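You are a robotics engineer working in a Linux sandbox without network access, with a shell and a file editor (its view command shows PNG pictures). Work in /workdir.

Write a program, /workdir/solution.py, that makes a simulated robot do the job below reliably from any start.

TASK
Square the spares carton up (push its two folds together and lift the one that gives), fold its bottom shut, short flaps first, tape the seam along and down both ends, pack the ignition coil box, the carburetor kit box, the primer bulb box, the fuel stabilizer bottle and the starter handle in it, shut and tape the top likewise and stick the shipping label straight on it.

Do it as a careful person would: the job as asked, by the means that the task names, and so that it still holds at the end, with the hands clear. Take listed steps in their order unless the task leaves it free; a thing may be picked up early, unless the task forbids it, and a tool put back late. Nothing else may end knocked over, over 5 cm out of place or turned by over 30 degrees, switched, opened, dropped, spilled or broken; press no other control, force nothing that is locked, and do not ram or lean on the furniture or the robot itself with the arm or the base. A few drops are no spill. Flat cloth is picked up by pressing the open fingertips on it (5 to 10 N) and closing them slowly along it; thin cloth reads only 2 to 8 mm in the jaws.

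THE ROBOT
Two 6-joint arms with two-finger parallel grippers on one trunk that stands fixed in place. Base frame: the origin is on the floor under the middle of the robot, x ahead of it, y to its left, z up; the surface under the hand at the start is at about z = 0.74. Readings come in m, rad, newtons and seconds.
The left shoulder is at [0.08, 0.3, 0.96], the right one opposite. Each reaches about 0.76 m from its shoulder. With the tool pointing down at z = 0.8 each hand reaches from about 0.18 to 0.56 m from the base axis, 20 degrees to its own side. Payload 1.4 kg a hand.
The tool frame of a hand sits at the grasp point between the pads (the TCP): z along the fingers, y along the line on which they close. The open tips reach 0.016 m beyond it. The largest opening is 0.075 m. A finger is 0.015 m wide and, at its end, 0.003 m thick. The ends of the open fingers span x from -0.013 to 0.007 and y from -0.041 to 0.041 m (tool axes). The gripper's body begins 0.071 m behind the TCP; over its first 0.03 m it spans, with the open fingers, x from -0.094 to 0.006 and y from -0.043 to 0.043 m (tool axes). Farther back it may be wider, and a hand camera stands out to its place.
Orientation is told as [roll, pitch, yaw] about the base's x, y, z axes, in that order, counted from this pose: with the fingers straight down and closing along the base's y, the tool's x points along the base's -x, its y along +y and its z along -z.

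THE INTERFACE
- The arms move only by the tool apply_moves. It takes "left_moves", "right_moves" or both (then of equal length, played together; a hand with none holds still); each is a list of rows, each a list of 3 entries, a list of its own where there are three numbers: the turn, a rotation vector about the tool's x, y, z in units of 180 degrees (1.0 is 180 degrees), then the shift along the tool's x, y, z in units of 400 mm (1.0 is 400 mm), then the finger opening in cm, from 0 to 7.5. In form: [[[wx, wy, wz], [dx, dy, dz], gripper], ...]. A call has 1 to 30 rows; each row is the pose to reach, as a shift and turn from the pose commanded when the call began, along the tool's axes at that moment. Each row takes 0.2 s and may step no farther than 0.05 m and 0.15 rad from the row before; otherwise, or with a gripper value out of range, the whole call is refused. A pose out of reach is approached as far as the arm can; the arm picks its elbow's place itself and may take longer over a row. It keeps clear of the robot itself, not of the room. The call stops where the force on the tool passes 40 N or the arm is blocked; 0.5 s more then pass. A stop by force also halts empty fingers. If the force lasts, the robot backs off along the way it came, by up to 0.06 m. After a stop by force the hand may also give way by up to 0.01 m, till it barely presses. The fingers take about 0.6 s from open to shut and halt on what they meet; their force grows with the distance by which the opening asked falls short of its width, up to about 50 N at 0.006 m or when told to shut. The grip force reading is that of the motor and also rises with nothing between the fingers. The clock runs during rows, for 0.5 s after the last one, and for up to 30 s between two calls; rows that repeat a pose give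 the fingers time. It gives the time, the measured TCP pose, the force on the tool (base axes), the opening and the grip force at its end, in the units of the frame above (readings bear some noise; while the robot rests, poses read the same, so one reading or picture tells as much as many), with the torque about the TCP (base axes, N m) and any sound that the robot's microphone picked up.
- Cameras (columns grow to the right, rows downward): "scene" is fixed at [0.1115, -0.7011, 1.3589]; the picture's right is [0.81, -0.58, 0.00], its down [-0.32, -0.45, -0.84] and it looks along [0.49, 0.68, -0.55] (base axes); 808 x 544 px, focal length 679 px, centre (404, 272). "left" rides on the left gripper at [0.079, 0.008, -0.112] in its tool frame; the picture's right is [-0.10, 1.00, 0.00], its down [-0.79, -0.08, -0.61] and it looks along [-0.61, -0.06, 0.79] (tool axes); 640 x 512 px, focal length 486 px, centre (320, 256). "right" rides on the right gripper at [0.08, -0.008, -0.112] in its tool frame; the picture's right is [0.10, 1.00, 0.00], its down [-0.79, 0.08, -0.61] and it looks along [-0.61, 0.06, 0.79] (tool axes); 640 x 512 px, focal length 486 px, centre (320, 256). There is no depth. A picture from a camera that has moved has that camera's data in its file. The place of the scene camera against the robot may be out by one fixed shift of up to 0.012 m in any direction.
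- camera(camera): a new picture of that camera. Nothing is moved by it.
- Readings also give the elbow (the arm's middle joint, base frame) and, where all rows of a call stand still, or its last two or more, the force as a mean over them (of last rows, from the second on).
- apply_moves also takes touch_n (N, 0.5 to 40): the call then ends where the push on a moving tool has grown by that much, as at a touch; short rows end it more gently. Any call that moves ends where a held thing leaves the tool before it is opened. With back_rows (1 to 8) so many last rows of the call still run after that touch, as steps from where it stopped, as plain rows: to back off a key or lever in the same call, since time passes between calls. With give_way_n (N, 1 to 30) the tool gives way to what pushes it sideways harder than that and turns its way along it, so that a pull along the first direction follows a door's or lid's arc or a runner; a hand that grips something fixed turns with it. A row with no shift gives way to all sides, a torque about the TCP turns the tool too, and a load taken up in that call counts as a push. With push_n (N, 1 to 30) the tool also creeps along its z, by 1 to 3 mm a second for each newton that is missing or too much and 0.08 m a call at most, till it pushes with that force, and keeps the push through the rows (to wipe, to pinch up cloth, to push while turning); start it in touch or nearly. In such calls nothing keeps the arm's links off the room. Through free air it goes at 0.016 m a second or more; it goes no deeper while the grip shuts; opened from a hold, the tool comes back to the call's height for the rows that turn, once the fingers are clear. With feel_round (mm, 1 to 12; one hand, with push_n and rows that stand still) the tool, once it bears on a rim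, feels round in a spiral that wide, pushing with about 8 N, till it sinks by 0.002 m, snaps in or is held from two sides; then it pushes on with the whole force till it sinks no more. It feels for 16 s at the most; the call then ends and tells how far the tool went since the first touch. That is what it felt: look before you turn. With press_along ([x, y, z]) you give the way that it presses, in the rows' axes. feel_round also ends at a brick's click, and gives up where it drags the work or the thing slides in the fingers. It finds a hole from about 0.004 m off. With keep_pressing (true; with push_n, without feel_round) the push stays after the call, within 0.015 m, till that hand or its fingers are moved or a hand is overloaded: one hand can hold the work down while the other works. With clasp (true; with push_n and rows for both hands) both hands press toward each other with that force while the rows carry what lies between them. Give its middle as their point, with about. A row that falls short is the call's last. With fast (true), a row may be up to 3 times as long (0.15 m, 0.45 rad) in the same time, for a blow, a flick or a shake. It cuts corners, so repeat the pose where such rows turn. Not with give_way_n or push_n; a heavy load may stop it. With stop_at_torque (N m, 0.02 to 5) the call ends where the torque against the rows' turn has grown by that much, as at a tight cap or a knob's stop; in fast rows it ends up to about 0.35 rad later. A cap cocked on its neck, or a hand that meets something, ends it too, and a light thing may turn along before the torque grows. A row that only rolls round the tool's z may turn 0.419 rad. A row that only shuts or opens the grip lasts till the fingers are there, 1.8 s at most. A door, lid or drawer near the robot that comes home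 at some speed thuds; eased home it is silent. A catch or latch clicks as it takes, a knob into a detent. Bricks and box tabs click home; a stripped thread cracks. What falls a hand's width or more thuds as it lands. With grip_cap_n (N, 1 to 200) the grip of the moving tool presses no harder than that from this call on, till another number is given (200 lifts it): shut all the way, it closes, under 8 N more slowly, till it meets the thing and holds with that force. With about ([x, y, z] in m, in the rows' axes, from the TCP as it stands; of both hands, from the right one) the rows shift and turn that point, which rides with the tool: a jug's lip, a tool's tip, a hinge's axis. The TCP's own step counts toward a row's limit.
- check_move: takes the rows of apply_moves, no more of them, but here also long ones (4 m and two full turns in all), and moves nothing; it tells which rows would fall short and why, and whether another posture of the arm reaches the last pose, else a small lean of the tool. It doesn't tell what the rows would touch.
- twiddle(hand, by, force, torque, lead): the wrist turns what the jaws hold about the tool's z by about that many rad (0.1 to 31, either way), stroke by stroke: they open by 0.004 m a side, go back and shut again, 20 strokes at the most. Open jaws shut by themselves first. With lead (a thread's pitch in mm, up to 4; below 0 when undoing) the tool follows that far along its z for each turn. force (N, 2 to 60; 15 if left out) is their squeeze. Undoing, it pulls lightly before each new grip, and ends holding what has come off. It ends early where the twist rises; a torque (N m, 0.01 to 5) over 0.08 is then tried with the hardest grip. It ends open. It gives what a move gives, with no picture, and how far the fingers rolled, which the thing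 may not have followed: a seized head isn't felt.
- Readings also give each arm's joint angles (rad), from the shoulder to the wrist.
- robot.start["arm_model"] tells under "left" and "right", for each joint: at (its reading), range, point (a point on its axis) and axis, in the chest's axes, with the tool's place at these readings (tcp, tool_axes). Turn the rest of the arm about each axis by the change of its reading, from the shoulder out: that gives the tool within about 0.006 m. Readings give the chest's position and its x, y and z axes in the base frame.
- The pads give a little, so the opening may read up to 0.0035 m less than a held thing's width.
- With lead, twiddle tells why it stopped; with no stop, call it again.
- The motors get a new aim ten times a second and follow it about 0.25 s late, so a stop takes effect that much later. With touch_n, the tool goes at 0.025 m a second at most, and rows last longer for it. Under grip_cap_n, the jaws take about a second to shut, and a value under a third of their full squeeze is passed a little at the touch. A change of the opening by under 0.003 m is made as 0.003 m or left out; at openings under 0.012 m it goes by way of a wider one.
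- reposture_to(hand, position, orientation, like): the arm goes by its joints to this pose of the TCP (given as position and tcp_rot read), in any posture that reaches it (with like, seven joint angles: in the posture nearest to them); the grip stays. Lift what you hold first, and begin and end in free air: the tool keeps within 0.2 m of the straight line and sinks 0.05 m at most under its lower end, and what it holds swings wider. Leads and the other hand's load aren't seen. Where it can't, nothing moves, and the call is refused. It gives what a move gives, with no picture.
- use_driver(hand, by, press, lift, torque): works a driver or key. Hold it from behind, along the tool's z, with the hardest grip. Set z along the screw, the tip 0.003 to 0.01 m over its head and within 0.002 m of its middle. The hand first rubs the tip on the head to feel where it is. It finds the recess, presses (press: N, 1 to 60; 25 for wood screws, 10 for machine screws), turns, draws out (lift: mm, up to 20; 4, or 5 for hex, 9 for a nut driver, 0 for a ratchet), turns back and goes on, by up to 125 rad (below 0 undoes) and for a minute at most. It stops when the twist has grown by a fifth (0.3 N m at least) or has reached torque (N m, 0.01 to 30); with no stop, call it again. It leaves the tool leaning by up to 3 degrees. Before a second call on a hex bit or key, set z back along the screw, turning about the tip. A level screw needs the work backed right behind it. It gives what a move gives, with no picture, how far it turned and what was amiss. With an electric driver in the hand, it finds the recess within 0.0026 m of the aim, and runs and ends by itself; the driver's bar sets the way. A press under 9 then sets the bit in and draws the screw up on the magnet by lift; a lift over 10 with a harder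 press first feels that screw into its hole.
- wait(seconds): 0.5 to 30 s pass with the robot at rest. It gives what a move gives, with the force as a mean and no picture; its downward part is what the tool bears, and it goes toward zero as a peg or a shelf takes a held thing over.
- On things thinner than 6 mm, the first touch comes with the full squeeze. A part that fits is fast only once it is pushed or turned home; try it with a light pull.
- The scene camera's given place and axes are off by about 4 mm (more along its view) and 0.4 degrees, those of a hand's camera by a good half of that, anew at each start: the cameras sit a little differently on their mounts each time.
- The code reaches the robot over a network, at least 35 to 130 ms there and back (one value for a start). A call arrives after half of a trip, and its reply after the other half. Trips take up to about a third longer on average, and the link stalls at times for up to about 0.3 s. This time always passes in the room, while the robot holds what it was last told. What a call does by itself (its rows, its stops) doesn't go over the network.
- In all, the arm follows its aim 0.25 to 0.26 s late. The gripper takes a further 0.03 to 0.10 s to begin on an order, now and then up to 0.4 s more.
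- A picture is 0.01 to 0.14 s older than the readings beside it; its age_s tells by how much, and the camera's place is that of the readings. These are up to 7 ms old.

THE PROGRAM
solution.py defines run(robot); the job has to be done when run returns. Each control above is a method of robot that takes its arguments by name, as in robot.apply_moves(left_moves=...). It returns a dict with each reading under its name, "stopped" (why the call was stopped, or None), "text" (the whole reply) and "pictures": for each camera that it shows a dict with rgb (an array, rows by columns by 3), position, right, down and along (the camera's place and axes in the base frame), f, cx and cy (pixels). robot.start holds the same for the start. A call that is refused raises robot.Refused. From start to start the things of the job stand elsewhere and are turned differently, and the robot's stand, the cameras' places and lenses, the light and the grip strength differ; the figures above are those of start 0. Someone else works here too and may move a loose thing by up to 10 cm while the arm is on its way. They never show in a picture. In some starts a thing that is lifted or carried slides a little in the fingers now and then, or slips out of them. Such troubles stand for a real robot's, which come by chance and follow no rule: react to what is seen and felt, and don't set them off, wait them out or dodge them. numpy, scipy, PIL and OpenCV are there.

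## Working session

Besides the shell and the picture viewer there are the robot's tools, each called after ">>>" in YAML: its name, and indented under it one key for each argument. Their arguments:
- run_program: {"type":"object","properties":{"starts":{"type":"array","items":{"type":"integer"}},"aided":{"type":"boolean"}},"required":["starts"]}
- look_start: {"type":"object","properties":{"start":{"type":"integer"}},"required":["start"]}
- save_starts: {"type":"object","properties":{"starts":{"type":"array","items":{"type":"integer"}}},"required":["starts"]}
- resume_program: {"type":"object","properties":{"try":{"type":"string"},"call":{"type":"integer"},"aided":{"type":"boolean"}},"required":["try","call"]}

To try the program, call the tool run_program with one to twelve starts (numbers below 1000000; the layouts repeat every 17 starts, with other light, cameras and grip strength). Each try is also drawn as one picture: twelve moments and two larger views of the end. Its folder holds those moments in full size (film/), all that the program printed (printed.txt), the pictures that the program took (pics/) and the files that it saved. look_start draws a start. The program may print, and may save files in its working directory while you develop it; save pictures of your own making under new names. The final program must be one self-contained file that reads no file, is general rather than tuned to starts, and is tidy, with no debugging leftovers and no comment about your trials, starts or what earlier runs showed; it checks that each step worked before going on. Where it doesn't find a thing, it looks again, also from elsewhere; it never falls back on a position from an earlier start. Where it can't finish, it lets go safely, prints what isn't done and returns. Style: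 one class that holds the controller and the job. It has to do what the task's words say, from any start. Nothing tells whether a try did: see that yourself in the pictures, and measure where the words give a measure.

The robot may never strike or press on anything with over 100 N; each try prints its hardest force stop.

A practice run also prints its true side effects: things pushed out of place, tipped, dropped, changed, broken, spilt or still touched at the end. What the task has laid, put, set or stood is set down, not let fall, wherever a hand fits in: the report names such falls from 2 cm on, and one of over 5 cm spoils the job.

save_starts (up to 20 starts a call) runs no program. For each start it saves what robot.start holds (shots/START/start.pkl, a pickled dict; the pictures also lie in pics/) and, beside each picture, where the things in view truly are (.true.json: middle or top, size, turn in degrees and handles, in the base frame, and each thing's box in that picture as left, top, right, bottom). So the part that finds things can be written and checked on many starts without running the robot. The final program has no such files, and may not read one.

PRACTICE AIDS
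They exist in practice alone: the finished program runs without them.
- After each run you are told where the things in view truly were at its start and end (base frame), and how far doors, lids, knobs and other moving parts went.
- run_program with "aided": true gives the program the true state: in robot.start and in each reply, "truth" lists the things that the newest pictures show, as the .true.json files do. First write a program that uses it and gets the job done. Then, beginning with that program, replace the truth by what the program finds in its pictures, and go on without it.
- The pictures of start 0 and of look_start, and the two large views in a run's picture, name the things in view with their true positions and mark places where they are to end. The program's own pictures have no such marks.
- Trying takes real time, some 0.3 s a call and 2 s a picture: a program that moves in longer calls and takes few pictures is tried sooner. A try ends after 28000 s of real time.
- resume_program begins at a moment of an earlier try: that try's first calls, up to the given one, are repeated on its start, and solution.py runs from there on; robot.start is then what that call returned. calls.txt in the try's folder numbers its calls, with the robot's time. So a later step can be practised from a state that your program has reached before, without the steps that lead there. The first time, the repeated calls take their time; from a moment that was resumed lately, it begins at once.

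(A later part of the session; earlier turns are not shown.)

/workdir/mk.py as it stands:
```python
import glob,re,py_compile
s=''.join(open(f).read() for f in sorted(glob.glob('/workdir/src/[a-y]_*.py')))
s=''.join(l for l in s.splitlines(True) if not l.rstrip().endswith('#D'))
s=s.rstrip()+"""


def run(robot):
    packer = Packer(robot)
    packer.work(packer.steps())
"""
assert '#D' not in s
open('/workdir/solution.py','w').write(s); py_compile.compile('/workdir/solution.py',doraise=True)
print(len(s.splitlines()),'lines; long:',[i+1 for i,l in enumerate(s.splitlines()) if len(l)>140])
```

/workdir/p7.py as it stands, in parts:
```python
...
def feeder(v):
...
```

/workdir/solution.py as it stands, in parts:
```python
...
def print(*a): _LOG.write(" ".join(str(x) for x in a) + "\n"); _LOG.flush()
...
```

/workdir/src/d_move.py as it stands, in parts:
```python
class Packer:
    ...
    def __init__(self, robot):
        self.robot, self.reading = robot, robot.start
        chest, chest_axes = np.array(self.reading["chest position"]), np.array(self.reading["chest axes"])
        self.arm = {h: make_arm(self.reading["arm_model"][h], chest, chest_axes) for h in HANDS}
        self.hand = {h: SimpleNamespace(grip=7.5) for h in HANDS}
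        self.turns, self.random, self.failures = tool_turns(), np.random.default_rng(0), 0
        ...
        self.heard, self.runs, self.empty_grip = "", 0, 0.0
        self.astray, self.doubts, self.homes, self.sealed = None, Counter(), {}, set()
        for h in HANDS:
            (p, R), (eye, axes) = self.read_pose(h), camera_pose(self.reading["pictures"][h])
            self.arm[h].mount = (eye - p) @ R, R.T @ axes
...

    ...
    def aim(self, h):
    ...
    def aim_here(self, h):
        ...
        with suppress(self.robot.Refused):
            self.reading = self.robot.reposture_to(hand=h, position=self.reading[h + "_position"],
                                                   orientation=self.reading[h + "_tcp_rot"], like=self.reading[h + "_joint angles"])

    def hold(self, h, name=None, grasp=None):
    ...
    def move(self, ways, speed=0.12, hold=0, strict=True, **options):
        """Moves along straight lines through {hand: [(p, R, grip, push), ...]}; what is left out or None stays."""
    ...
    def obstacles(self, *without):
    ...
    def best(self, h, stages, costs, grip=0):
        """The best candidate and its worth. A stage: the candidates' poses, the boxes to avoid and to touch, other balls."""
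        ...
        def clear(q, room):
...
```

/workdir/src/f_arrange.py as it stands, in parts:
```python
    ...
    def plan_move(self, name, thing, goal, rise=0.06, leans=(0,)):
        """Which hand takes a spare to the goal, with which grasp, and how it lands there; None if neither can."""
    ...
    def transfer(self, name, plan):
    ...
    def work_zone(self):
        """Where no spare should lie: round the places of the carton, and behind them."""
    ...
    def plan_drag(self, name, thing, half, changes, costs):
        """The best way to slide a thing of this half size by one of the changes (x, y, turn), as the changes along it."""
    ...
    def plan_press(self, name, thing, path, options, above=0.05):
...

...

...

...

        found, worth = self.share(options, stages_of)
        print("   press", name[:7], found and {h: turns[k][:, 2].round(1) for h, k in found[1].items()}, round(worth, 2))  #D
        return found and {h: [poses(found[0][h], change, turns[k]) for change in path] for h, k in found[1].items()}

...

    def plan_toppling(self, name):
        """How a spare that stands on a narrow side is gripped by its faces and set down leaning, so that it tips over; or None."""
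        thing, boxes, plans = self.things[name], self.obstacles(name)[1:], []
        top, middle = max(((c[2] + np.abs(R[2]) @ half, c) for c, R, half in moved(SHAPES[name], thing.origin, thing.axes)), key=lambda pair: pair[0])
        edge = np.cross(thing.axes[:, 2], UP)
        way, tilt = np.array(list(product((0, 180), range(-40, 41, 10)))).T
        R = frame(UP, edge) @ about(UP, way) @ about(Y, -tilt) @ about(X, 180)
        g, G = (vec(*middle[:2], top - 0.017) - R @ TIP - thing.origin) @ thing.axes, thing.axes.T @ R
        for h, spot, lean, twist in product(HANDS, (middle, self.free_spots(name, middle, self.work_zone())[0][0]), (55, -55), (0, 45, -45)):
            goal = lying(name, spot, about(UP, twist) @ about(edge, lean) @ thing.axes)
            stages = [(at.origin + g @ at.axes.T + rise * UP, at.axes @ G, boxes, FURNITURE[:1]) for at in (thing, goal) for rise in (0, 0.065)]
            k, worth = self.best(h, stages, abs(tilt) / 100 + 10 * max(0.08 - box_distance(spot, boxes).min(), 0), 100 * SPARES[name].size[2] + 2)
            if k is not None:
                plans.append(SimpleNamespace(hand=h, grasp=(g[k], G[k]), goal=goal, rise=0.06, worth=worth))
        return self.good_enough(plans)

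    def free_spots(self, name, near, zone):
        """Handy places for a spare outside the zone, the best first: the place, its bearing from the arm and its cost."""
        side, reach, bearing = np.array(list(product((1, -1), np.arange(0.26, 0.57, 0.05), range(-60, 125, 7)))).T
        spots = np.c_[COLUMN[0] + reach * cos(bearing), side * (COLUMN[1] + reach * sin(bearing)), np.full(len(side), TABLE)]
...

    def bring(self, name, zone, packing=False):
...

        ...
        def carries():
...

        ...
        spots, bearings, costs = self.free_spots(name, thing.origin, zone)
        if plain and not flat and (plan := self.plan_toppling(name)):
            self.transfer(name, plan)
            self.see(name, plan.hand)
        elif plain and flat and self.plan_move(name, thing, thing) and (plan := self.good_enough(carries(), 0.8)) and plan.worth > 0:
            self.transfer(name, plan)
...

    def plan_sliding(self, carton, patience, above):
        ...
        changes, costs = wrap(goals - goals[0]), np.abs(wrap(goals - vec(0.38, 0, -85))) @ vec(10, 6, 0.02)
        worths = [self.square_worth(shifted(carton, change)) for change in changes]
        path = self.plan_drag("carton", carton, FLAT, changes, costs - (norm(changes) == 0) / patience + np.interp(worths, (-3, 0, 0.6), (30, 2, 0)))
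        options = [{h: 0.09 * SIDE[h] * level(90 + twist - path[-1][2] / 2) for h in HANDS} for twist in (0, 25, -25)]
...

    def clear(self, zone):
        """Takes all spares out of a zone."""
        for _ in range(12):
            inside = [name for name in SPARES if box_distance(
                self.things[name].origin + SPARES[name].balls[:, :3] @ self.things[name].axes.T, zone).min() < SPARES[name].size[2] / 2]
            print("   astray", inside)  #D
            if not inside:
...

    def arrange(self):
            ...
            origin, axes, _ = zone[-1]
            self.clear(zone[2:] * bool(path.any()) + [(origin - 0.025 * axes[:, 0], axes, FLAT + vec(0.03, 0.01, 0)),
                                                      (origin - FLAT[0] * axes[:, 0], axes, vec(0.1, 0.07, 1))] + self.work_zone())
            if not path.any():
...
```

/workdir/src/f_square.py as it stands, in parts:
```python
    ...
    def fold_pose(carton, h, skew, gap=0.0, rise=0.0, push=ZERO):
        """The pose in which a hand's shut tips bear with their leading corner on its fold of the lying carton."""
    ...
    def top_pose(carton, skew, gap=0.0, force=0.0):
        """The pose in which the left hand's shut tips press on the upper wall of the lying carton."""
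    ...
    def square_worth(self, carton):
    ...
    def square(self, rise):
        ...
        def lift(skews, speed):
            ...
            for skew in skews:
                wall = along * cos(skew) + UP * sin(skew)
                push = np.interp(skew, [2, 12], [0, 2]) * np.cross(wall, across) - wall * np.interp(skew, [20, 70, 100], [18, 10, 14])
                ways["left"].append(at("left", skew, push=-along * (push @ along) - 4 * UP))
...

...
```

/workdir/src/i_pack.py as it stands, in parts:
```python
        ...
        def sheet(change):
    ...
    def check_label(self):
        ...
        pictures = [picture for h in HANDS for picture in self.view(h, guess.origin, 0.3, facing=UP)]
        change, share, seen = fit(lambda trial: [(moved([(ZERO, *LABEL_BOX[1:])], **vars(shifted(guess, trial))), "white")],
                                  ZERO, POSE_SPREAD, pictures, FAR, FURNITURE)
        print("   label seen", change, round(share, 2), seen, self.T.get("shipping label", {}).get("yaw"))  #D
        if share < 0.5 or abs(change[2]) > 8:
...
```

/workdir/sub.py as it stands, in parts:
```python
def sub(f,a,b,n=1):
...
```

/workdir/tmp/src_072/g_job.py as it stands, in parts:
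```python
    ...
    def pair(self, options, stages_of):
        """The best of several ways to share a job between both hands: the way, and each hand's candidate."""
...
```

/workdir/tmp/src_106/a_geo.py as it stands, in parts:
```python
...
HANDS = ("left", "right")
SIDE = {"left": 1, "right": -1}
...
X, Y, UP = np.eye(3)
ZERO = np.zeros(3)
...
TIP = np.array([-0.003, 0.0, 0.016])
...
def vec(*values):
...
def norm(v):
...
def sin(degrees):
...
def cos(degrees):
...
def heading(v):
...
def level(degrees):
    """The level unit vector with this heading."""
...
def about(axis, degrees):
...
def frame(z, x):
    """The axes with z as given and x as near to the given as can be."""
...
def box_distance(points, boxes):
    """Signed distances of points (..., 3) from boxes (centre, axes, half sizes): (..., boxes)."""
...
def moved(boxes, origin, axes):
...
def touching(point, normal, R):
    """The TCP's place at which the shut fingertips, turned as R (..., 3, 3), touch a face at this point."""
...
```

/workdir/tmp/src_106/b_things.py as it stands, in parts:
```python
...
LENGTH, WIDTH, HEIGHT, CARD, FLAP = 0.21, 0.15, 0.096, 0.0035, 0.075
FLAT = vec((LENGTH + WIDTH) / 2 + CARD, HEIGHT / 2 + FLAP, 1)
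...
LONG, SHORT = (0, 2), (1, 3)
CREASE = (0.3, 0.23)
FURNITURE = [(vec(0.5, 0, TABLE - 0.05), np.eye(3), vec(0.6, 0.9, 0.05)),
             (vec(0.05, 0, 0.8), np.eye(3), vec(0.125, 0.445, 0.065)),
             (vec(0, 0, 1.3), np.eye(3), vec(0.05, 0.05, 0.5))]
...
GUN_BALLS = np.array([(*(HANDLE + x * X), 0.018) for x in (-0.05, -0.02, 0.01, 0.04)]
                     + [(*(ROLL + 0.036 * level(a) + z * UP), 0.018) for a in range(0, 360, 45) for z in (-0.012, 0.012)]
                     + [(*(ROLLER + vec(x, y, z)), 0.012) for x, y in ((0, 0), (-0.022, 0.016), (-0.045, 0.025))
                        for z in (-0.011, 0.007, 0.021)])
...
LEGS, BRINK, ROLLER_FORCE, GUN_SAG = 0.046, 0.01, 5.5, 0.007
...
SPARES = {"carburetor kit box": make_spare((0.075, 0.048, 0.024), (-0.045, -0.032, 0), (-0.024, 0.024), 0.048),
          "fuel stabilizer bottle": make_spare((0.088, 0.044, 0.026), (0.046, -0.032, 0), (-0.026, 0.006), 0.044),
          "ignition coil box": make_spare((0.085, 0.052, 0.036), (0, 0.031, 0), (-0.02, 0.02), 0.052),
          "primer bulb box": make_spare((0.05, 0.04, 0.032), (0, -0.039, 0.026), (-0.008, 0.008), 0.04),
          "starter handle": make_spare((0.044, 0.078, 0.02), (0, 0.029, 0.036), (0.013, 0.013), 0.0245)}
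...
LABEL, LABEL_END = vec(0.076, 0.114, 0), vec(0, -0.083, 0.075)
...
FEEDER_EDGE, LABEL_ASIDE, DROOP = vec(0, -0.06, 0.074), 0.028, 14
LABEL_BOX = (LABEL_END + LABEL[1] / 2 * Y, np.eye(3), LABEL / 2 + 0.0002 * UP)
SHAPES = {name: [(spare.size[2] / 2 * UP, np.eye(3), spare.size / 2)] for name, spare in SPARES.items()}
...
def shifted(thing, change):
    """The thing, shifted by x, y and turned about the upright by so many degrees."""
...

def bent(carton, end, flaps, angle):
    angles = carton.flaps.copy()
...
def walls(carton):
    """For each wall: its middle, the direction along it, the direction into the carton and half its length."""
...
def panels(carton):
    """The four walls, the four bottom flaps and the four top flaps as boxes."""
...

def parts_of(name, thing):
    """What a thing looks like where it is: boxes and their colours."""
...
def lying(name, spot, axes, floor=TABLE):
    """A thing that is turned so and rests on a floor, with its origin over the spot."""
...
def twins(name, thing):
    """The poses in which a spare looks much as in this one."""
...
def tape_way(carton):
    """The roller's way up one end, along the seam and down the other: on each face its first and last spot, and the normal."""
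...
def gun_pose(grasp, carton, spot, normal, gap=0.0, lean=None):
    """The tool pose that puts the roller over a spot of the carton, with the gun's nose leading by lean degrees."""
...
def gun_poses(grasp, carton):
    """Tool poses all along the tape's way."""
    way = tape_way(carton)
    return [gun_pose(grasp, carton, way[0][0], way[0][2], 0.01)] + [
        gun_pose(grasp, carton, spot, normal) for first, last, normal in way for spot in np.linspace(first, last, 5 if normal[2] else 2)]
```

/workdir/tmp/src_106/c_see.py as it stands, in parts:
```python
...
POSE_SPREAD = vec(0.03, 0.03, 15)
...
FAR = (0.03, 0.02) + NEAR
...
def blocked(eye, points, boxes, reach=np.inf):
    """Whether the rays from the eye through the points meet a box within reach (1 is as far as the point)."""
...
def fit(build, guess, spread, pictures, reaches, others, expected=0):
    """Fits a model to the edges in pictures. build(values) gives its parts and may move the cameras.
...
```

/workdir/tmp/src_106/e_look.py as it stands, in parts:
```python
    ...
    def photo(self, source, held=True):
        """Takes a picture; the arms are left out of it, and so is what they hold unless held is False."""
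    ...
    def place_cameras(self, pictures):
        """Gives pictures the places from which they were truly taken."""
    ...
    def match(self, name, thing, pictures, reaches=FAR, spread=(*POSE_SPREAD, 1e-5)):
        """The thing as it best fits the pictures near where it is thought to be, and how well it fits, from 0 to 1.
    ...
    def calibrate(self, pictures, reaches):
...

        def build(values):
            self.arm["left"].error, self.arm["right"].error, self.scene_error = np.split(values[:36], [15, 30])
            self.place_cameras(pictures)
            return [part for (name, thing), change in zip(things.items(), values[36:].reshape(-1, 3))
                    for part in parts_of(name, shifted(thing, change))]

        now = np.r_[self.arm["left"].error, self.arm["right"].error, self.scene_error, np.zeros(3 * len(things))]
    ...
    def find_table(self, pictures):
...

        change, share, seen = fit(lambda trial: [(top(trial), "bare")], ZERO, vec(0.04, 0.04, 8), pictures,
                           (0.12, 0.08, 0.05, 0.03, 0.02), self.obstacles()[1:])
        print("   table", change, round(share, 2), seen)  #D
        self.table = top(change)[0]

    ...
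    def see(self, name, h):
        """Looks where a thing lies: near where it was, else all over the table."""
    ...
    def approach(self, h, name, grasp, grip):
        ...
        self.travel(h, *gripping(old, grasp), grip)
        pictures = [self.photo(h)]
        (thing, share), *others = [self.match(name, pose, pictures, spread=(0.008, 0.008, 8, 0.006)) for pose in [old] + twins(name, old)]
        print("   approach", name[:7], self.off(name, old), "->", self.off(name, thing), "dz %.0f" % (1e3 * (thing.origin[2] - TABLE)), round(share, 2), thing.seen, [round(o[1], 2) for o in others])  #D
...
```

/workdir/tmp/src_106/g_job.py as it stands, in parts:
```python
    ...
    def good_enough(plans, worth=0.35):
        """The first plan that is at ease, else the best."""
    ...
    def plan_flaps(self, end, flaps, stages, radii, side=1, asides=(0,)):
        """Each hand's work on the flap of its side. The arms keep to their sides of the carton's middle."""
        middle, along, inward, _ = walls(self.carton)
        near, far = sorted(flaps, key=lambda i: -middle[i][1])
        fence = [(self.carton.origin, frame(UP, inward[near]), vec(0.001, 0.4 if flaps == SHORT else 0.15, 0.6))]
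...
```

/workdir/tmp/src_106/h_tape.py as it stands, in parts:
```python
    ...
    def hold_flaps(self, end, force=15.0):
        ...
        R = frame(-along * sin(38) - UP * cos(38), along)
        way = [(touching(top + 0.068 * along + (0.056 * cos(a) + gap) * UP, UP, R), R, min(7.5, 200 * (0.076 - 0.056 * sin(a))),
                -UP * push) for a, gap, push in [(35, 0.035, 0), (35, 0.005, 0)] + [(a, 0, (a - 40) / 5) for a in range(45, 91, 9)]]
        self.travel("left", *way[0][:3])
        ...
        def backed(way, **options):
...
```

```bash
cd /workdir; grep -v "astray\|plan\|press" runs/108_start151/log.txt | cut -c1-150 | head -40
```

```text
   height 2.8 for 6.8
   height 7.3 for 6.8
   height 7.6 for 6.8
   height 7.7 for 6.8
   height 8.0 for 6.8
   height 7.1 for 6.8
   height 6.5 for 6.8
  #282 t=543.1 l pt [0.445 0.111 0.739] e [-2.7  1.4 -1. ] deg [0.6 0.3 0.2] F [1.7, 4.8, 4.9] w 0.0 39.3
  #282 t=543.1 r pt [ 0.343 -0.227  0.743] e [-2.3 -5.1 -0.6] deg [-1.3  0.   0. ] F [-0.6, -2.8, 1.8] w 0.0 0.0
   lift 2: r 0.1526 skew 2 [ 4.9 17.3 -0.4] [-3.2  3.4 -1. ]
   lift 10: r 0.1516 skew 8 [ 4.4 15.8  1.7] [-3.4  3.5 -0.5]
   lift 25: r 0.1516 skew 24 [ 4.1 15.6 -4.1] [-2.7  3.  -0.7]
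   lift 45: r 0.1502 skew 42 [ 2.3 11.2 -6.3] [-2.8  2.2 -0.9]
   lift 70: r 0.1488 skew 70 [ 0.4  4.9 -7.6] [-2.2  1.4 -0.7]
   lift 100: r 0.1507 skew 101 [ -1.5  -0.7 -12.8] [-1.3  3.1 -0.9]
== handover #290 at [0.428 0.029 0.819] x -107.0 z [ 0.96 -0.29  0.  ] skew 105 bot [0 0 0 0] top [? 0 0 3]
  #290 t=558.7 l pt [0.447 0.113 0.739] e [-1.3  2.7 -0.7] deg [ 0.8  0.5 -0. ] F [-0.4, -0.9, 2.1] w 0.0 38.7
  #290 t=558.7 r pt [ 0.4   -0.052  0.886] e [ 8.4 -1.5 -3.6] deg [-0.9 -1.7 -1. ] F [1.3, -1.0, 11.1] w 0.0 0.0
== alone #294 at [0.429 0.032 0.815] x -107.1 z [ 0.96 -0.29 -0.  ] skew 106 bot [0 0 0 0] top [0 ? 0 1]
  #294 t=566.7 l pt [0.428 0.064 0.89 ] e [ 2.4  6.  -3.1] deg [ 1.2 -0.8  0. ] F [-0.9, 0.0, 7.7] w 0.0 38.9
  #294 t=566.7 r pt [ 0.402 -0.047  0.884] e [10.   3.1 -5.7] deg [-0.8 -2.4 -0.6] F [2.2, 2.5, 7.8] w 0.0005 3.1
== over #296 at [0.441 0.065 0.818] x -102.2 z [ 0.98 -0.21 -0.  ] skew 134 bot [0 0 0 0] top [? 0 0 1]
  #296 t=571.8 l pt [0.447 0.148 0.819] e [ -2.8  10.3 -15.3] deg [1.9 0.9 0. ] F [-1.2, -0.4, 0.9] w 0.0 38.3
  #296 t=571.8 r pt [ 0.387 -0.066  0.903] e [-0.  -1.  -4.7] deg [-0.3  0.3 -0.4] F [0.5, 0.0, -0.7] w 0.0 0.1
   find carton #303 -2 -2 -7 mm -1.2 deg sk 89/88 0.75 312 | -2 -3 -7 mm -1.2 deg sk 89/88 0.75 311
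MARK squaring the carton up call 303 t 584.4 cpu 8
== end #306 at [ 0.42  -0.042  0.819] x -101.4 z [ 0.98 -0.2  -0.  ] skew 88 bot [? 0 ? 0] top [? 0 ? ?]
```

```bash
cd /workdir; python3 mk.py; cat > lint.py <<'EOF'
import ast,sys,re
src=open('/workdir/solution.py').read(); tree=ast.parse(src); W=int(sys.argv[1]) if sys.argv[1:] else 135
def walk(f):
    st={};ld=set()
    for n in ast.walk(f):
        if isinstance(n,ast.Name): (st.setdefault(n.id,n.lineno) if isinstance(n.ctx,ast.Store) else ld.add(n.id))
        if isinstance(n,ast.arg): st.setdefault(n.arg,n.lineno)
        if isinstance(n,ast.AugAssign) and isinstance(n.target,ast.Name): ld.add(n.target.id)
    for k,l in st.items():
        if k not in ld and k not in('_','self'): print('unused',f.name,k,l)
for n in tree.body:
    if isinstance(n,ast.FunctionDef): walk(n)
    if isinstance(n,ast.ClassDef):
        for m in n.body:
            if isinstance(m,ast.FunctionDef): walk(m)
names=[n.name for n in ast.walk(tree) if isinstance(n,ast.FunctionDef)]+[t.id for n in tree.body if isinstance(n,ast.Assign) for x in n.targets for t in ast.walk(x) if isinstance(t,ast.Name)]+[a.name for n in tree.body if isinstance(n,(ast.Import,ast.ImportFrom)) for a in n.names if not a.asname]
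for k in set(names):
    if len(re.findall(r'\b'+k+r'\b',src))<2 and k not in('run','__init__'): print('never used',k)
for i,l in enumerate(src.splitlines(),1):
    if len(l)>W: print(i,len(l),l.strip()[:70])
EOF
python3 lint.py 135
```

```text
2384 lines; long: [1390, 1418, 1562, 1567, 1569, 1570, 1622, 1750, 2090, 2096, 2188, 2229]
unused view worth 1131
unused find_table share 1254
unused find_table seen 1254
unused plan_press worth 1523
unused plan_flaps along 1884
unused check_label seen 2310
445 137 gun_pose(grasp, carton, spot, normal) for first, last, normal in way f
1121 137 backs = np.array([level(bearing) * cos(angle) + UP * sin(angle) for be
1129 137 costs = costs + 2 * blocked(eyes, eyes + 0.6 * (target - eyes), self.o
1351 138 (thing, share), *others = [self.match(name, pose, pictures, spread=(0.
1390 141 self.things[name] = lying(name, thing.origin, about(UP, heading(thing.
1418 142 self.things[name] = lying(name, goal.origin, about(UP, heading(goal.ax
1498 136 totals = (costs[k] + norm(detours / vec(0.3, 0.3, 150)) + 0.4 * (box_d
1520 137 stages.append((*poses(option[h], change, turns, rise), boxes, moved(bo
1562 150 top, middle = max(((c[2] + np.abs(R[2]) @ half, c) for c, R, half in m
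1567 141 for h, spot, lean, twist in product(HANDS, (middle, self.free_spots(na
1569 144 stages = [(at.origin + g @ at.axes.T + rise * UP, at.axes @ G, boxes, 
1570 146 k, worth = self.best(h, stages, abs(tilt) / 100 + 10 * max(0.08 - box_
1622 149 path = self.plan_drag("carton", carton, FLAT, changes, costs - (norm(c
1632 136 self.things[name].origin + SPARES[name].balls[:, :3] @ self.things[nam
1728 136 for first, last, speed in ((skew, skew, 0.02), (5, 10, 0.015), (15, 25
1732 137 self.move({h: [(None, None, None, ZERO), (self.aim(h)[0] - 0.03 * SIDE
1750 143 self.move({"left": [self.top_pose(carton, skew, 0, 2) for skew in rang
1794 138 steps = [(start, 0.025, 0), (start, 0, 0)] + [(c, 0, 8 if normal[0] el
1869 136 return touching(point + side * (CARD / 2 + gap) * face + aside * walls
1879 138 return SimpleNamespace(hand=h, end=end, wall=wall, side=side, radius=r
2090 142 backed([at(goal + x * onward, normal, 0, ROLLER_FORCE, 1 + min(urge, 6
2096 142 backed([at(spot, normal), at(spot, normal, 0.006), *[at(edge, normal *
2181 140 skew, tilt, flip, slope = np.array(list(product((0, 45, -45, 60, -60, 
2184 138 pinches = [SimpleNamespace(aside=0.026 * np.sign(a), depth=depth, flap
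2187 138 boxes = self.obstacles("carton", "label feeder", "label", *SPARES) + m
2188 141 stages = [(thing.origin + (g + shift) @ thing.axes.T, thing.axes @ G, 
2229 142 hanging = np.array(list(product((-0.025 - pinch.aside, 0.025 - pinch.a
2242 139 change, share, seen = max((fit(lambda trial: [([sheet(trial)], "white"
```

```bash
cd /workdir && for f in src/[a-y]_*.py; do awk -v f=$(basename $f) 'length($0)>130 && $0 !~ /#D$/ {print f":"NR":"$0}' $f; done | cut -c1-175
```

```text
b_things.py:47:WARES = SPARES | {"tape gun": SimpleNamespace(width=0.023, squeeze=200, weight=4.5, middle=vec(0.022, -0.006, 0.028), balls=GUN_BALLS)}
b_things.py:62:                     (vec(0, 0.048, 0.133), about(X, -70), vec(0.215, 0.15, 0.004)), (0.06 * UP, np.eye(3), vec(0.21, 0.05, 0.06))]
b_things.py:77:                            + [(vec(0.008, s * 0.005, 0.011), about(UP, -s * 17), vec(0.012, 0.005, 0.005)) for s in (-1, 1)], "dark")]
b_things.py:230:        gun_pose(grasp, carton, spot, normal) for first, last, normal in way for spot in np.linspace(first, last, 5 if normal[2] else 2)]
d_move.py:77:                                                   orientation=self.reading[h + "_tcp_rot"], like=self.reading[h + "_joint angles"])
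e_look.py:49:        backs = np.array([level(bearing) * cos(angle) + UP * sin(angle) for bearing in range(0, 360, 15) for angle in range(30, 79, 12)])
e_look.py:57:        costs = costs + 2 * blocked(eyes, eyes + 0.6 * (target - eyes), self.obstacles("unknown"), 1) - 2 * np.repeat(backs @ facing, 18)
e_look.py:139:        self.things.update({name: shifted(thing, change) for (name, thing), change in zip(things.items(), values[36:].reshape(-1, 3))})
e_look.py:224:        """Looks where the carton is and in which of the states that it may be in, and at what lies round it; gives the pictures."""
e_look.py:283:        (thing, share), *others = [self.match(name, pose, pictures, spread=(0.008, 0.008, 8, 0.006)) for pose in [old] + twins(name, old)]
f_arrange.py:20:                self.things[name] = lying(name, thing.origin, about(UP, heading(thing.axes[:, 0])) @ about(X, 90 * (thing.axes[2, 2] > 0.5)))
f_arrange.py:50:        self.things[name] = lying(name, goal.origin, about(UP, heading(goal.axes[:, 0])), lowest(moved(SHAPES[name], goal.origin, goal.axes)))
f_arrange.py:132:                totals = (costs[k] + norm(detours / vec(0.3, 0.3, 150)) + 0.4 * (box_distance(points, loose).min((1, 2)) < 0.008).sum(1)
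f_arrange.py:155:                stages.append((*poses(option[h], change, turns, rise), boxes, moved(body, top - spin @ top + vec(*change[:2], 0), spin)))
f_arrange.py:169:            self.move({h: [way[0], (None, None, None, -press[h] * UP)] for h, way in ways.items()}, speed=0.04, hold=2, strict=False)
f_arrange.py:198:        """How a spare that stands on a narrow side is gripped by its faces and set down leaning, so that it tips over; or None."""
f_arrange.py:200:        top, middle = max(((c[2] + np.abs(R[2]) @ half, c) for c, R, half in moved(SHAPES[name], thing.origin, thing.axes)), key=lambda pair: pair[0])
f_arrange.py:205:        for h, spot, lean, twist in product(HANDS, (middle, self.free_spots(name, middle, self.work_zone())[0][0]), (55, -55), (0, 45, -45)):
f_arrange.py:207:            stages = [(at.origin + g @ at.axes.T + rise * UP, at.axes @ G, boxes, FURNITURE[:1]) for at in (thing, goal) for rise in (0, 0.065)]
f_arrange.py:208:            k, worth = self.best(h, stages, abs(tilt) / 100 + 10 * max(0.08 - box_distance(spot, boxes).min(), 0), 100 * SPARES[name].size[2] + 2)
f_arrange.py:247:        elif plain and flat and self.plan_move(name, thing, thing) and (plan := self.good_enough(carries(), 0.8)) and plan.worth > 0:
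f_arrange.py:260:        path = self.plan_drag("carton", carton, FLAT, changes, costs - (norm(changes) == 0) / patience + np.interp(worths, (-3, 0, 0.6), (30, 2, 0)))
f_arrange.py:270:                self.things[name].origin + SPARES[name].balls[:, :3] @ self.things[name].axes.T, zone).min() < SPARES[name].size[2] / 2]
f_arrange.py:285:                                                      (origin - FLAT[0] * axes[:, 0], axes, vec(0.1, 0.07, 1))] + self.work_zone())
f_square.py:26:            poses = [self.fold_pose(carton, h, *stage) for stage in ((0, 0.015), (0, 0.035, 0.05), (45,), (103,), (103, 0.03, 0.03))]
f_square.py:53:                push = np.interp(skew, [2, 12], [0, 2]) * np.cross(wall, across) - wall * np.interp(skew, [20, 70, 100], [18, 10, 14])
f_square.py:65:        self.move({"left": [at("left", skew, 0.012, 0, -4 * UP)], "right": [at("right", skew, 0.012, -0.005, -4 * UP * (skew < 8))]},
f_square.py:76:        for first, last, speed in ((skew, skew, 0.02), (5, 10, 0.015), (15, 25, 0.03), (30, 45, 0.05), (50, 70, 0.06), (75, 100, 0.05)):
f_square.py:80:            self.move({h: [(None, None, None, ZERO), (self.aim(h)[0] - 0.03 * SIDE[h] * along + 0.02 * UP,)] for h in HANDS}, speed=0.05)
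f_square.py:101:        self.move({"left": [self.top_pose(carton, skew, 0, 2) for skew in range(140, 94, -5)] + [self.top_pose(carton, 90, 0.03)]}, speed=0.05)
g_job.py:7:        A carton that is tipped is clasped close to its weight's middle, so that it turns with the fingertips and doesn't swing."""
g_job.py:33:        steps = [(start, 0.025, 0), (start, 0, 0)] + [(c, 0, 8 if normal[0] else 5.5) for c in cartons] + [(goal, 0, 0), (goal, 0.025, 0)]
g_job.py:109:            return touching(point + side * (CARD / 2 + gap) * face + aside * walls(carton)[1][wall % 2], side * face, R), R, side * face
g_job.py:119:        return SimpleNamespace(hand=h, end=end, wall=wall, side=side, radius=radius, at=at, worth=worth, fresh=abs(rest) < 15, angle=rest,
h_tape.py:9:                -UP * push) for a, gap, push in [(35, 0.035, 0), (35, 0.005, 0)] + [(a, 0, (a - 40) / 5) for a in range(45, 91, 9)]]
h_tape.py:110:                backed([at(goal + x * onward, normal, 0, ROLLER_FORCE, 1 + min(urge, 6)) for x in np.linspace(run, aimed, 4)[1:]], speed=0.05)
h_tape.py:116:            backed([at(spot, normal), at(spot, normal, 0.006), *[at(edge, normal * cos(a) + onward * sin(a), 0.006) for a in (0, 30, 60, 90)],
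i_pack.py:37:        place = vec(pinch.aside, LABEL[1] / 2 - span * cos(angle), span * sin(angle) + rise) - back * level(heading(pinch.axes[:, 2]))
i_pack.py:46:        skew, tilt, flip, slope = np.array(list(product((0, 45, -45, 60, -60, 75, -75), range(least, 50, 7), (0, 180), (12, 20, 28, 35)))).T
i_pack.py:49:        pinches = [SimpleNamespace(aside=0.026 * np.sign(a), depth=depth, flap=1 if a > 0 else -1, slope=b, axes=about(X, -b) @ R, peel=c)
i_pack.py:52:        boxes = self.obstacles("carton", "label feeder", "label", *SPARES) + moved(SHAPES["label feeder"][:1], feeder.origin, feeder.axes)
i_pack.py:53:        stages = [(thing.origin + (g + shift) @ thing.axes.T, thing.axes @ G, boxes + panels(carton)) for shift in (ZERO, 0.04 * back, peel)]
i_pack.py:100:        hanging = np.array(list(product((-0.025 - pinch.aside, 0.025 - pinch.aside), (0.04, 0.07, 0.1), [0]))) @ about(X, pinch.slope + DROOP)
i_pack.py:109:            return p + R @ TIP + axes @ vec(change[0] - pinch.aside, change[1] + LABEL[1] / 2 - pinch.depth, 0), axes, LABEL_BOX[2]
i_pack.py:113:        change, share, seen = max((fit(lambda trial: [([sheet(trial)], "white")], vec(0, 0, twist, 0, 0), spread, pictures, FAR, FURNITURE)
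```

```bash
cd /workdir && cp -r src tmp/src_108 && cat > /tmp/ed3.py <<'EOF'
import sys,re,glob; sys.path.insert(0,'/workdir')
from sub import sub
for f in glob.glob('/workdir/src/[b-y]_*.py'):
    s=open(f).read()
    s=re.sub(r'moved\(SHAPES\[(name)\], (\w+)\.origin, \2\.axes\)',r'body_of(\1, \2)',s)
    s=re.sub(r'about\(UP, heading\(([\w.]+)\.axes\[:, 0\]\)\)',r'levelled(\1)',s)
    open(f,'w').write(s)
sub('b_things.py','''def bent(carton''','''def levelled(thing):
    """Upright axes with the thing's heading."""
    return about(UP, heading(thing.axes[:, 0]))


def bent(carton''')
sub('b_things.py','''def parts_of(''','''def body_of(name, thing):
    """The boxes that a thing fills where it is."""
    return panels(thing) if name == "carton" else moved(SHAPES[name], thing.origin, thing.axes)


def parts_of(''')
sub('b_things.py','''squeeze=200, weight=4.5, middle=vec(0.022, -0.006, 0.028), balls=GUN_BALLS)}''','''squeeze=200, weight=4.5, middle=vec(0.022, -0.006, 0.028),
                                              balls=GUN_BALLS)}''')
sub('b_things.py','''vec(0.215, 0.15, 0.004)), (0.06''','''vec(0.215, 0.15, 0.004)),
                     (0.06''')
sub('b_things.py','''vec(0.012, 0.005, 0.005)) for s in (-1, 1)], "dark")]''','''vec(0.012, 0.005, 0.005))
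                               for s in (-1, 1)], "dark")]''')
sub('b_things.py','''    way = tape_way(carton)
    return [gun_pose(grasp, carton, way[0][0], way[0][2], 0.01)] + [
        gun_pose(grasp, carton, spot, normal) for first, last, normal in way for spot in np.linspace(first, last, 5 if normal[2] else 2)]''',
'''    spots = [(spot, normal) for first, last, normal in tape_way(carton)
             for spot in np.linspace(first, last, 5 if normal[2] else 2)]
    return [gun_pose(grasp, carton, *spot) for spot in [(*spots[0], 0.01), *spots]]''')
sub('d_move.py','''self.robot.reposture_to(hand=h, position=self.reading[h + "_position"],
                                                   orientation=self.reading[h + "_tcp_rot"], like=self.reading[h + "_joint angles"])''',
'''self.robot.reposture_to(hand=h, position=self.reading[h + "_position"],
                                                   orientation=self.reading[h + "_tcp_rot"],
                                                   like=self.reading[h + "_joint angles"])''')
sub('e_look.py','''        backs = np.array([level(bearing) * cos(angle) + UP * sin(angle) for bearing in range(0, 360, 15) for angle in range(30, 79, 12)])''',
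'''        backs = np.array([level(a) * cos(b) + UP * sin(b) for a, b in product(range(0, 360, 15), range(30, 79, 12))])''')
sub('e_look.py','''        costs = costs + 2 * blocked(eyes, eyes + 0.6 * (target - eyes), self.obstacles("unknown"), 1) - 2 * np.repeat(backs @ facing, 18)
        for _ in range(3):
            k, worth = self.best(''','''        hidden = blocked(eyes, eyes + 0.6 * (target - eyes), self.obstacles("unknown"), 1)
        costs = costs + 2 * hidden - 2 * np.repeat(backs @ facing, 18)
        for _ in range(3):
            k, _ = self.best(''')
sub('e_look.py','''        def build(values):
            self.arm["left"].error, self.arm["right"].error, self.scene_error = np.split(values[:36], [15, 30])
            self.place_cameras(pictures)
            return [part for (name, thing), change in zip(things.items(), values[36:].reshape(-1, 3))
                    for part in parts_of(name, shifted(thing, change))]
''','''        def placed(values):
            return {name: shifted(thing, change) for (name, thing), change in zip(things.items(), values[36:].reshape(-1, 3))}

        def build(values):
            self.arm["left"].error, self.arm["right"].error, self.scene_error = np.split(values[:36], [15, 30])
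            self.place_cameras(pictures)
            return [part for name, thing in placed(values).items() for part in parts_of(name, thing)]
''')
sub('e_look.py','''        self.things.update({name: shifted(thing, change) for (name, thing), change in zip(things.items(), values[36:].reshape(-1, 3))})''','''        self.things.update(placed(values))''')
sub('e_look.py','''        change, share, seen = fit(lambda trial: [(top(trial), "bare")], ZERO, vec(0.04, 0.04, 8), pictures,
                           (0.12, 0.08, 0.05, 0.03, 0.02), self.obstacles()[1:])
        print("   table", change, round(share, 2), seen)  #D
''','''        change = fit(lambda trial: [(top(trial), "bare")], ZERO, vec(0.04, 0.04, 8), pictures,
                     (0.12, 0.08, 0.05, 0.03, 0.02), self.obstacles()[1:])[0]
        print("   table", change)  #D
''')
sub('e_look.py','''"""Looks where the carton is and in which of the states that it may be in, and at what lies round it; gives the pictures."""''','''"""Looks where the carton is, in which of its possible states, and at what lies round it; gives the pictures."""''')
sub('e_look.py','''        pictures = [self.photo(h)]
        (thing, share), *others = [self.match(name, pose, pictures, spread=(0.008, 0.008, 8, 0.006)) for pose in [old] + twins(name, old)]''',
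'''        pictures, spread = [self.photo(h)], (0.008, 0.008, 8, 0.006)
        (thing, share), *others = [self.match(name, pose, pictures, spread=spread) for pose in [old] + twins(name, old)]''')
sub('f_arrange.py','''                totals = (costs[k] + norm(detours / vec(0.3, 0.3, 150)) + 0.4 * (box_distance(points, loose).min((1, 2)) < 0.008).sum(1)
''','''                bumps = (box_distance(points, loose).min((1, 2)) < 0.008).sum(1)
                totals = (costs[k] + norm(detours / vec(0.3, 0.3, 150)) + 0.4 * bumps
''')
sub('f_arrange.py','''        body = panels(thing) if name == "carton" else body_of(name, thing)
''','')
sub('f_arrange.py','''                stages.append((*poses(option[h], change, turns, rise), boxes, moved(body, top - spin @ top + vec(*change[:2], 0), spin)))''',
'''                body = moved(body_of(name, thing), top - spin @ top + vec(*change[:2], 0), spin)
                stages.append((*poses(option[h], change, turns, rise), boxes, body))''')
sub('f_arrange.py','''        found, worth = self.share(options, stages_of)
        print("   press", name[:7], found and {h: turns[k][:, 2].round(1) for h, k in found[1].items()}, round(worth, 2))  #D''',
'''        found, _ = self.share(options, stages_of)
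        print("   press", name[:7], found and {h: turns[k][:, 2].round(1) for h, k in found[1].items()}, round(_, 2))  #D''')
sub('f_arrange.py','''            self.move({h: [way[0], (None, None, None, -press[h] * UP)] for h, way in ways.items()}, speed=0.04, hold=2, strict=False)''',
'''            self.move({h: [ways[h][0], (None, None, None, -press[h] * UP)] for h in ways}, speed=0.04, hold=2, strict=False)''')
s=open('/workdir/src/f_arrange.py').read()
a=s.index('    def plan_toppling'); b=s.index('    def free_spots')
s=s[:a]+'''    def plan_toppling(self, name):
        """How a spare that stands on a narrow side is gripped by its faces and set down leaning, so that it tips over."""
        thing, boxes, plans = self.things[name], self.obstacles(name)[1:], []
        top, middle = max(((c[2] + np.abs(R[2]) @ half, c) for c, R, half in body_of(name, thing)), key=lambda pair: pair[0])
        edge, free = np.cross(thing.axes[:, 2], UP), self.free_spots(name, middle, self.work_zone())[0][0]
        way, tilt = np.array(list(product((0, 180), range(-40, 41, 10)))).T
        R = frame(UP, edge) @ about(UP, way) @ about(Y, -tilt) @ about(X, 180)
        g, G = (vec(*middle[:2], top - 0.017) - R @ TIP - thing.origin) @ thing.axes, thing.axes.T @ R
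        for h, spot, lean, twist in product(HANDS, (middle, free), (55, -55), (0, 45, -45)):
            goal = lying(name, spot, about(UP, twist) @ about(edge, lean) @ thing.axes)
            stages = [(at.origin + g @ at.axes.T + rise * UP, at.axes @ G, boxes, FURNITURE[:1])
                      for at, rise in product((thing, goal), (0, 0.065))]
            costs = abs(tilt) / 100 + 10 * max(0.08 - box_distance(spot, boxes).min(), 0)
            k, worth = self.best(h, stages, costs, 100 * SPARES[name].size[2] + 2)
            if k is not None:
                plans.append(SimpleNamespace(hand=h, grasp=(g[k], G[k]), goal=goal, rise=0.06, worth=worth))
        return self.good_enough(plans)

'''+s[b:]
open('/workdir/src/f_arrange.py','w').write(s)
sub('f_arrange.py','''        if plain and not flat and (plan := self.plan_toppling(name)):
            self.transfer(name, plan)
            self.see(name, plan.hand)
        elif plain and flat and self.plan_move(name, thing, thing) and (plan := self.good_enough(carries(), 0.8)) and plan.worth > 0:''',
'''        at_hand = plain and flat and self.plan_move(name, thing, thing)
        if plain and not flat and (plan := self.plan_toppling(name)):
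            self.transfer(name, plan)
            self.see(name, plan.hand)
        elif at_hand and (plan := self.good_enough(carries(), 0.8)) and plan.worth > 0:''')
sub('f_arrange.py','''        worths = [self.square_worth(shifted(carton, change)) for change in changes]
        path = self.plan_drag("carton", carton, FLAT, changes, costs - (norm(changes) == 0) / patience + np.interp(worths, (-3, 0, 0.6), (30, 2, 0)))''',
'''        awkward = np.interp([self.square_worth(shifted(carton, change)) for change in changes], (-3, 0, 0.6), (30, 2, 0))
        path = self.plan_drag("carton", carton, FLAT, changes, costs - (norm(changes) == 0) / patience + awkward)''')
sub('f_arrange.py','''        for _ in range(12):
            inside = [name for name in SPARES if box_distance(
                self.things[name].origin + SPARES[name].balls[:, :3] @ self.things[name].axes.T, zone).min() < SPARES[name].size[2] / 2]
''','''        def distance(name):
            thing, spare = self.things[name], SPARES[name]
            return box_distance(thing.origin + spare.balls[:, :3] @ thing.axes.T, zone).min() - spare.size[2] / 2

        for _ in range(12):
            inside = [name for name in SPARES if distance(name) < 0]
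''')
sub('f_arrange.py','''            self.clear(zone[2:] * bool(path.any()) + [(origin - 0.025 * axes[:, 0], axes, FLAT + vec(0.03, 0.01, 0)),
                                                      (origin - FLAT[0] * axes[:, 0], axes, vec(0.1, 0.07, 1))] + self.work_zone())''',
'''            squaring = [(origin - 0.025 * axes[:, 0], axes, FLAT + vec(0.03, 0.01, 0)),
                        (origin - FLAT[0] * axes[:, 0], axes, vec(0.1, 0.07, 1))]
            self.clear(zone[2:] * bool(path.any()) + squaring + self.work_zone())''')
sub('f_square.py','''        for h in HANDS:
            poses = [self.fold_pose(carton, h, *stage) for stage in ((0, 0.015), (0, 0.035, 0.05), (45,), (103,), (103, 0.03, 0.03))]''',
'''        stages = (0, 0.015), (0, 0.035, 0.05), (45,), (103,), (103, 0.03, 0.03)
        for h in HANDS:
            poses = [self.fold_pose(carton, h, *stage) for stage in stages]''')
sub('f_square.py','''                wall = along * cos(skew) + UP * sin(skew)
                push = np.interp(skew, [2, 12], [0, 2]) * np.cross(wall, across) - wall * np.interp(skew, [20, 70, 100], [18, 10, 14])''',
'''                wall, force = along * cos(skew) + UP * sin(skew), np.interp(skew, [20, 70, 100], [18, 10, 14])
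                push = np.interp(skew, [2, 12], [0, 2]) * np.cross(wall, across) - force * wall''')
sub('f_square.py','''        self.move({"left": [at("left", skew, 0.012, 0, -4 * UP)], "right": [at("right", skew, 0.012, -0.005, -4 * UP * (skew < 8))]},
                  speed=0.03, hold=2)''','''        self.move({"left": [at("left", skew, 0.012, 0, -4 * UP)],
                   "right": [at("right", skew, 0.012, -0.005, -4 * UP * (skew < 8))]}, speed=0.03, hold=2)''')
sub('f_square.py','''        for first, last, speed in ((skew, skew, 0.02), (5, 10, 0.015), (15, 25, 0.03), (30, 45, 0.05), (50, 70, 0.06), (75, 100, 0.05)):''','''        for first, last, speed in ((skew, skew, 0.02), *LIFTS):''')
sub('f_square.py','''            self.move({h: [(None, None, None, ZERO), (self.aim(h)[0] - 0.03 * SIDE[h] * along + 0.02 * UP,)] for h in HANDS}, speed=0.05)''',
'''            self.move({h: [(None, None, None, ZERO), (self.aim(h)[0] - 0.03 * SIDE[h] * along + 0.02 * UP,)] for h in HANDS},
                      speed=0.05)''')
sub('f_square.py','''        self.move({"left": [self.top_pose(carton, skew, 0, 2) for skew in range(140, 94, -5)] + [self.top_pose(carton, 90, 0.03)]}, speed=0.05)''',
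'''        back = [self.top_pose(carton, skew, 0, 2) for skew in range(140, 94, -5)]
        self.move({"left": back + [self.top_pose(carton, 90, 0.03)]}, speed=0.05)''')
sub('b_things.py','''CREASE = (0.3, 0.23)
''','''
# The torques (N m) that bend the long and the short flaps, and the stretches (degrees) and speeds in which the fold is lifted.
CREASE = (0.3, 0.23)
LIFTS = (5, 10, 0.015), (15, 25, 0.03), (30, 45, 0.05), (50, 70, 0.06), (75, 100, 0.05)

# The table, the robot's stand and its pole, as boxes.
''')
sub('g_job.py','''is clasped close to its weight's middle, so that it turns with the fingertips and doesn't swing."""''','''is clasped near its weight's middle, so that it turns with the fingertips and doesn't swing."""''')
sub('g_job.py','''        steps = [(start, 0.025, 0), (start, 0, 0)] + [(c, 0, 8 if normal[0] else 5.5) for c in cartons] + [(goal, 0, 0), (goal, 0.025, 0)]''',
'''        clasped = [(c, 0, 8 if normal[0] else 5.5) for c in cartons]
        steps = [(start, 0.025, 0), (start, 0, 0), *clasped, (goal, 0, 0), (goal, 0.025, 0)]''')
sub('g_job.py','''            return touching(point + side * (CARD / 2 + gap) * face + aside * walls(carton)[1][wall % 2], side * face, R), R, side * face''',
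'''            point = point + side * (CARD / 2 + gap) * face + aside * walls(carton)[1][wall % 2]
            return touching(point, side * face, R), R, side * face''')
sub('g_job.py','''worth=worth, fresh=abs(rest) < 15, angle=rest,
                               force=''','''worth=worth,
                               fresh=abs(rest) < 15, angle=rest, force=''')
sub('g_job.py','middle, along, inward, _ = walls(self.carton)\n        near','middle, _, inward, _ = walls(self.carton)\n        near')
sub('h_tape.py','''        way = [(touching(top + 0.068 * along + (0.056 * cos(a) + gap) * UP, UP, R), R, min(7.5, 200 * (0.076 - 0.056 * sin(a))),
                -UP * push) for a, gap, push in [(35, 0.035, 0), (35, 0.005, 0)] + [(a, 0, (a - 40) / 5) for a in range(45, 91, 9)]]''',
'''        stages = [(35, 0.035, 0), (35, 0.005, 0)] + [(angle, 0, (angle - 40) / 5) for angle in range(45, 91, 9)]
        way = [(touching(top + 0.068 * along + (0.056 * cos(angle) + gap) * UP, UP, R), R,
                min(7.5, 200 * (0.076 - 0.056 * sin(angle))), -UP * push) for angle, gap, push in stages]''')
sub('h_tape.py','''                backed([at(goal + x * onward, normal, 0, ROLLER_FORCE, 1 + min(urge, 6)) for x in np.linspace(run, aimed, 4)[1:]], speed=0.05)''',
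'''                spots = goal + np.outer(np.linspace(run, aimed, 4)[1:], onward)
                backed([at(spot, normal, 0, ROLLER_FORCE, 1 + min(urge, 6)) for spot in spots], speed=0.05)''')
sub('h_tape.py','''            backed([at(spot, normal), at(spot, normal, 0.006), *[at(edge, normal * cos(a) + onward * sin(a), 0.006) for a in (0, 30, 60, 90)],
                    at(first, onward, 0.006)], speed=0.04)''','''            arc = [at(edge, normal * cos(angle) + onward * sin(angle), 0.006) for angle in (0, 30, 60, 90)]
            backed([at(spot, normal), at(spot, normal, 0.006), *arc, at(first, onward, 0.006)], speed=0.04)''')
sub('i_pack.py','''        place = vec(pinch.aside, LABEL[1] / 2 - span * cos(angle), span * sin(angle) + rise) - back * level(heading(pinch.axes[:, 2]))
''','''        place = vec(pinch.aside, LABEL[1] / 2 - span * cos(angle), span * sin(angle) + rise)
        place = place - back * level(heading(pinch.axes[:, 2]))
''')
sub('i_pack.py','''        skew, tilt, flip, slope = np.array(list(product((0, 45, -45, 60, -60, 75, -75), range(least, 50, 7), (0, 180), (12, 20, 28, 35)))).T''',
'''        skew, tilt, flip, slope = np.array(list(product(
            (0, 45, -45, 60, -60, 75, -75), range(least, 50, 7), (0, 180), (12, 20, 28, 35)))).T''')
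sub('i_pack.py','''flap=1 if a > 0 else -1, slope=b, axes=about(X, -b) @ R, peel=c)
                   for a, b, c, R in''','''flap=1 if a > 0 else -1, slope=b,
                                   axes=about(X, -b) @ R, peel=c) for a, b, c, R in''')
sub('i_pack.py','''*SPARES) + moved(SHAPES["label feeder"][:1], feeder.origin, feeder.axes)
        stages = [(thing.origin + (g + shift) @ thing.axes.T, thing.axes @ G, boxes + panels(carton)) for shift in (ZERO, 0.04 * back, peel)]''',
'''*SPARES) + body_of("label feeder", feeder)[:1]
        stages = [(thing.origin + (g + shift) @ thing.axes.T, thing.axes @ G, boxes + panels(carton))
                  for shift in (ZERO, 0.04 * back, peel)]''')
sub('i_pack.py','''        hanging = np.array(list(product((-0.025 - pinch.aside, 0.025 - pinch.aside), (0.04, 0.07, 0.1), [0]))) @ about(X, pinch.slope + DROOP)
        self.hand["right"].held = np.c_[hanging @ pinch.axes + TIP, np.full(6, 0.015)]''',
'''        sheet = np.array(list(product((-0.025, 0.025), (0.04, 0.07, 0.1), [0]))) - pinch.aside * X
        self.hand["right"].held = np.c_[sheet @ about(X, pinch.slope + DROOP) @ pinch.axes + TIP, np.full(6, 0.015)]''')
sub('i_pack.py','''            return p + R @ TIP + axes @ vec(change[0] - pinch.aside, change[1] + LABEL[1] / 2 - pinch.depth, 0), axes, LABEL_BOX[2]''',
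'''            place = vec(change[0] - pinch.aside, change[1] + LABEL[1] / 2 - pinch.depth, 0)
            return p + R @ TIP + axes @ place, axes, LABEL_BOX[2]''')
sub('i_pack.py','''        change, share, seen = max((fit(lambda trial: [([sheet(trial)], "white")], vec(0, 0, twist, 0, 0), spread, pictures, FAR, FURNITURE)
                                   for twist in (0, 18, -18)), key=lambda found: found[1])''',
'''        fits = [fit(lambda trial: [([sheet(trial)], "white")], vec(0, 0, twist, 0, 0), spread, pictures, FAR, FURNITURE)
                for twist in (0, 18, -18)]
        change, share, seen = max(fits, key=lambda found: found[1])''')
sub('i_pack.py','''        change, share, seen = fit(lambda trial: [(moved([(ZERO, *LABEL_BOX[1:])], **vars(shifted(guess, trial))), "white")],
                                  ZERO, POSE_SPREAD, pictures, FAR, FURNITURE)
        print("   label seen", change, round(share, 2), seen,''','''        change, share, _ = fit(lambda trial: [(moved([(ZERO, *LABEL_BOX[1:])], **vars(shifted(guess, trial))), "white")],
                               ZERO, POSE_SPREAD, pictures, FAR, FURNITURE)
        print("   label seen", change, round(share, 2), _,''')
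EOF
python3 /tmp/ed3.py && python3 mk.py && python3 lint.py 130; grep -n "levelled\|body_of" src/*.py | cut -c1-150; cat p16.sh
```

```text
2426 lines; long: []
src/b_things.py:116:def levelled(thing):
src/b_things.py:178:def body_of(name, thing):
src/d_move.py:99:                self.things[name], self.astray = lying(name, thing.origin, levelled(thing)), (name, h)
src/d_move.py:201:        things = {name: body_of(name, thing) for name, thing in self.things.items()}
src/f_arrange.py:20:                self.things[name] = lying(name, thing.origin, levelled(thing) @ about(X, 90 * (thing.axes[2, 2] > 0.5)))
src/f_arrange.py:50:        self.things[name] = lying(name, goal.origin, levelled(goal), lowest(body_of(name, goal)))
src/f_arrange.py:122:        grid, shares = grid @ levelled(thing).T, np.linspace(0, 1, 13)[:, None]
src/f_arrange.py:155:                body = moved(body_of(name, thing), top - spin @ top + vec(*change[:2], 0), spin)
src/f_arrange.py:201:        top, middle = max(((c[2] + np.abs(R[2]) @ half, c) for c, R, half in body_of(name, thing)), key=lambda pair: pair[0])
src/f_arrange.py:289:            zone = [(c.origin, levelled(c), FLAT + 0.01) for c in (shifted(flat, change) for change in path)]
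src/i_pack.py:54:        boxes = self.obstacles("carton", "label feeder", "label", *SPARES) + body_of("label feeder", feeder)[:1]
#!/bin/bash
a=(); b=(); i=0; for s in "$@"; do if ((i++ % 2)); then b+=($s); else a+=($s); fi; done
(python3 p16.py ${a[@]} > tmp/o1.txt 2>&1 &  python3 p16.py ${b[@]} > tmp/o2.txt 2>&1; wait); cat tmp/o1.txt tmp/o2.txt | sed 's/#1000000//g;s/  */ /g' | cut -c1-${W:-260}
```

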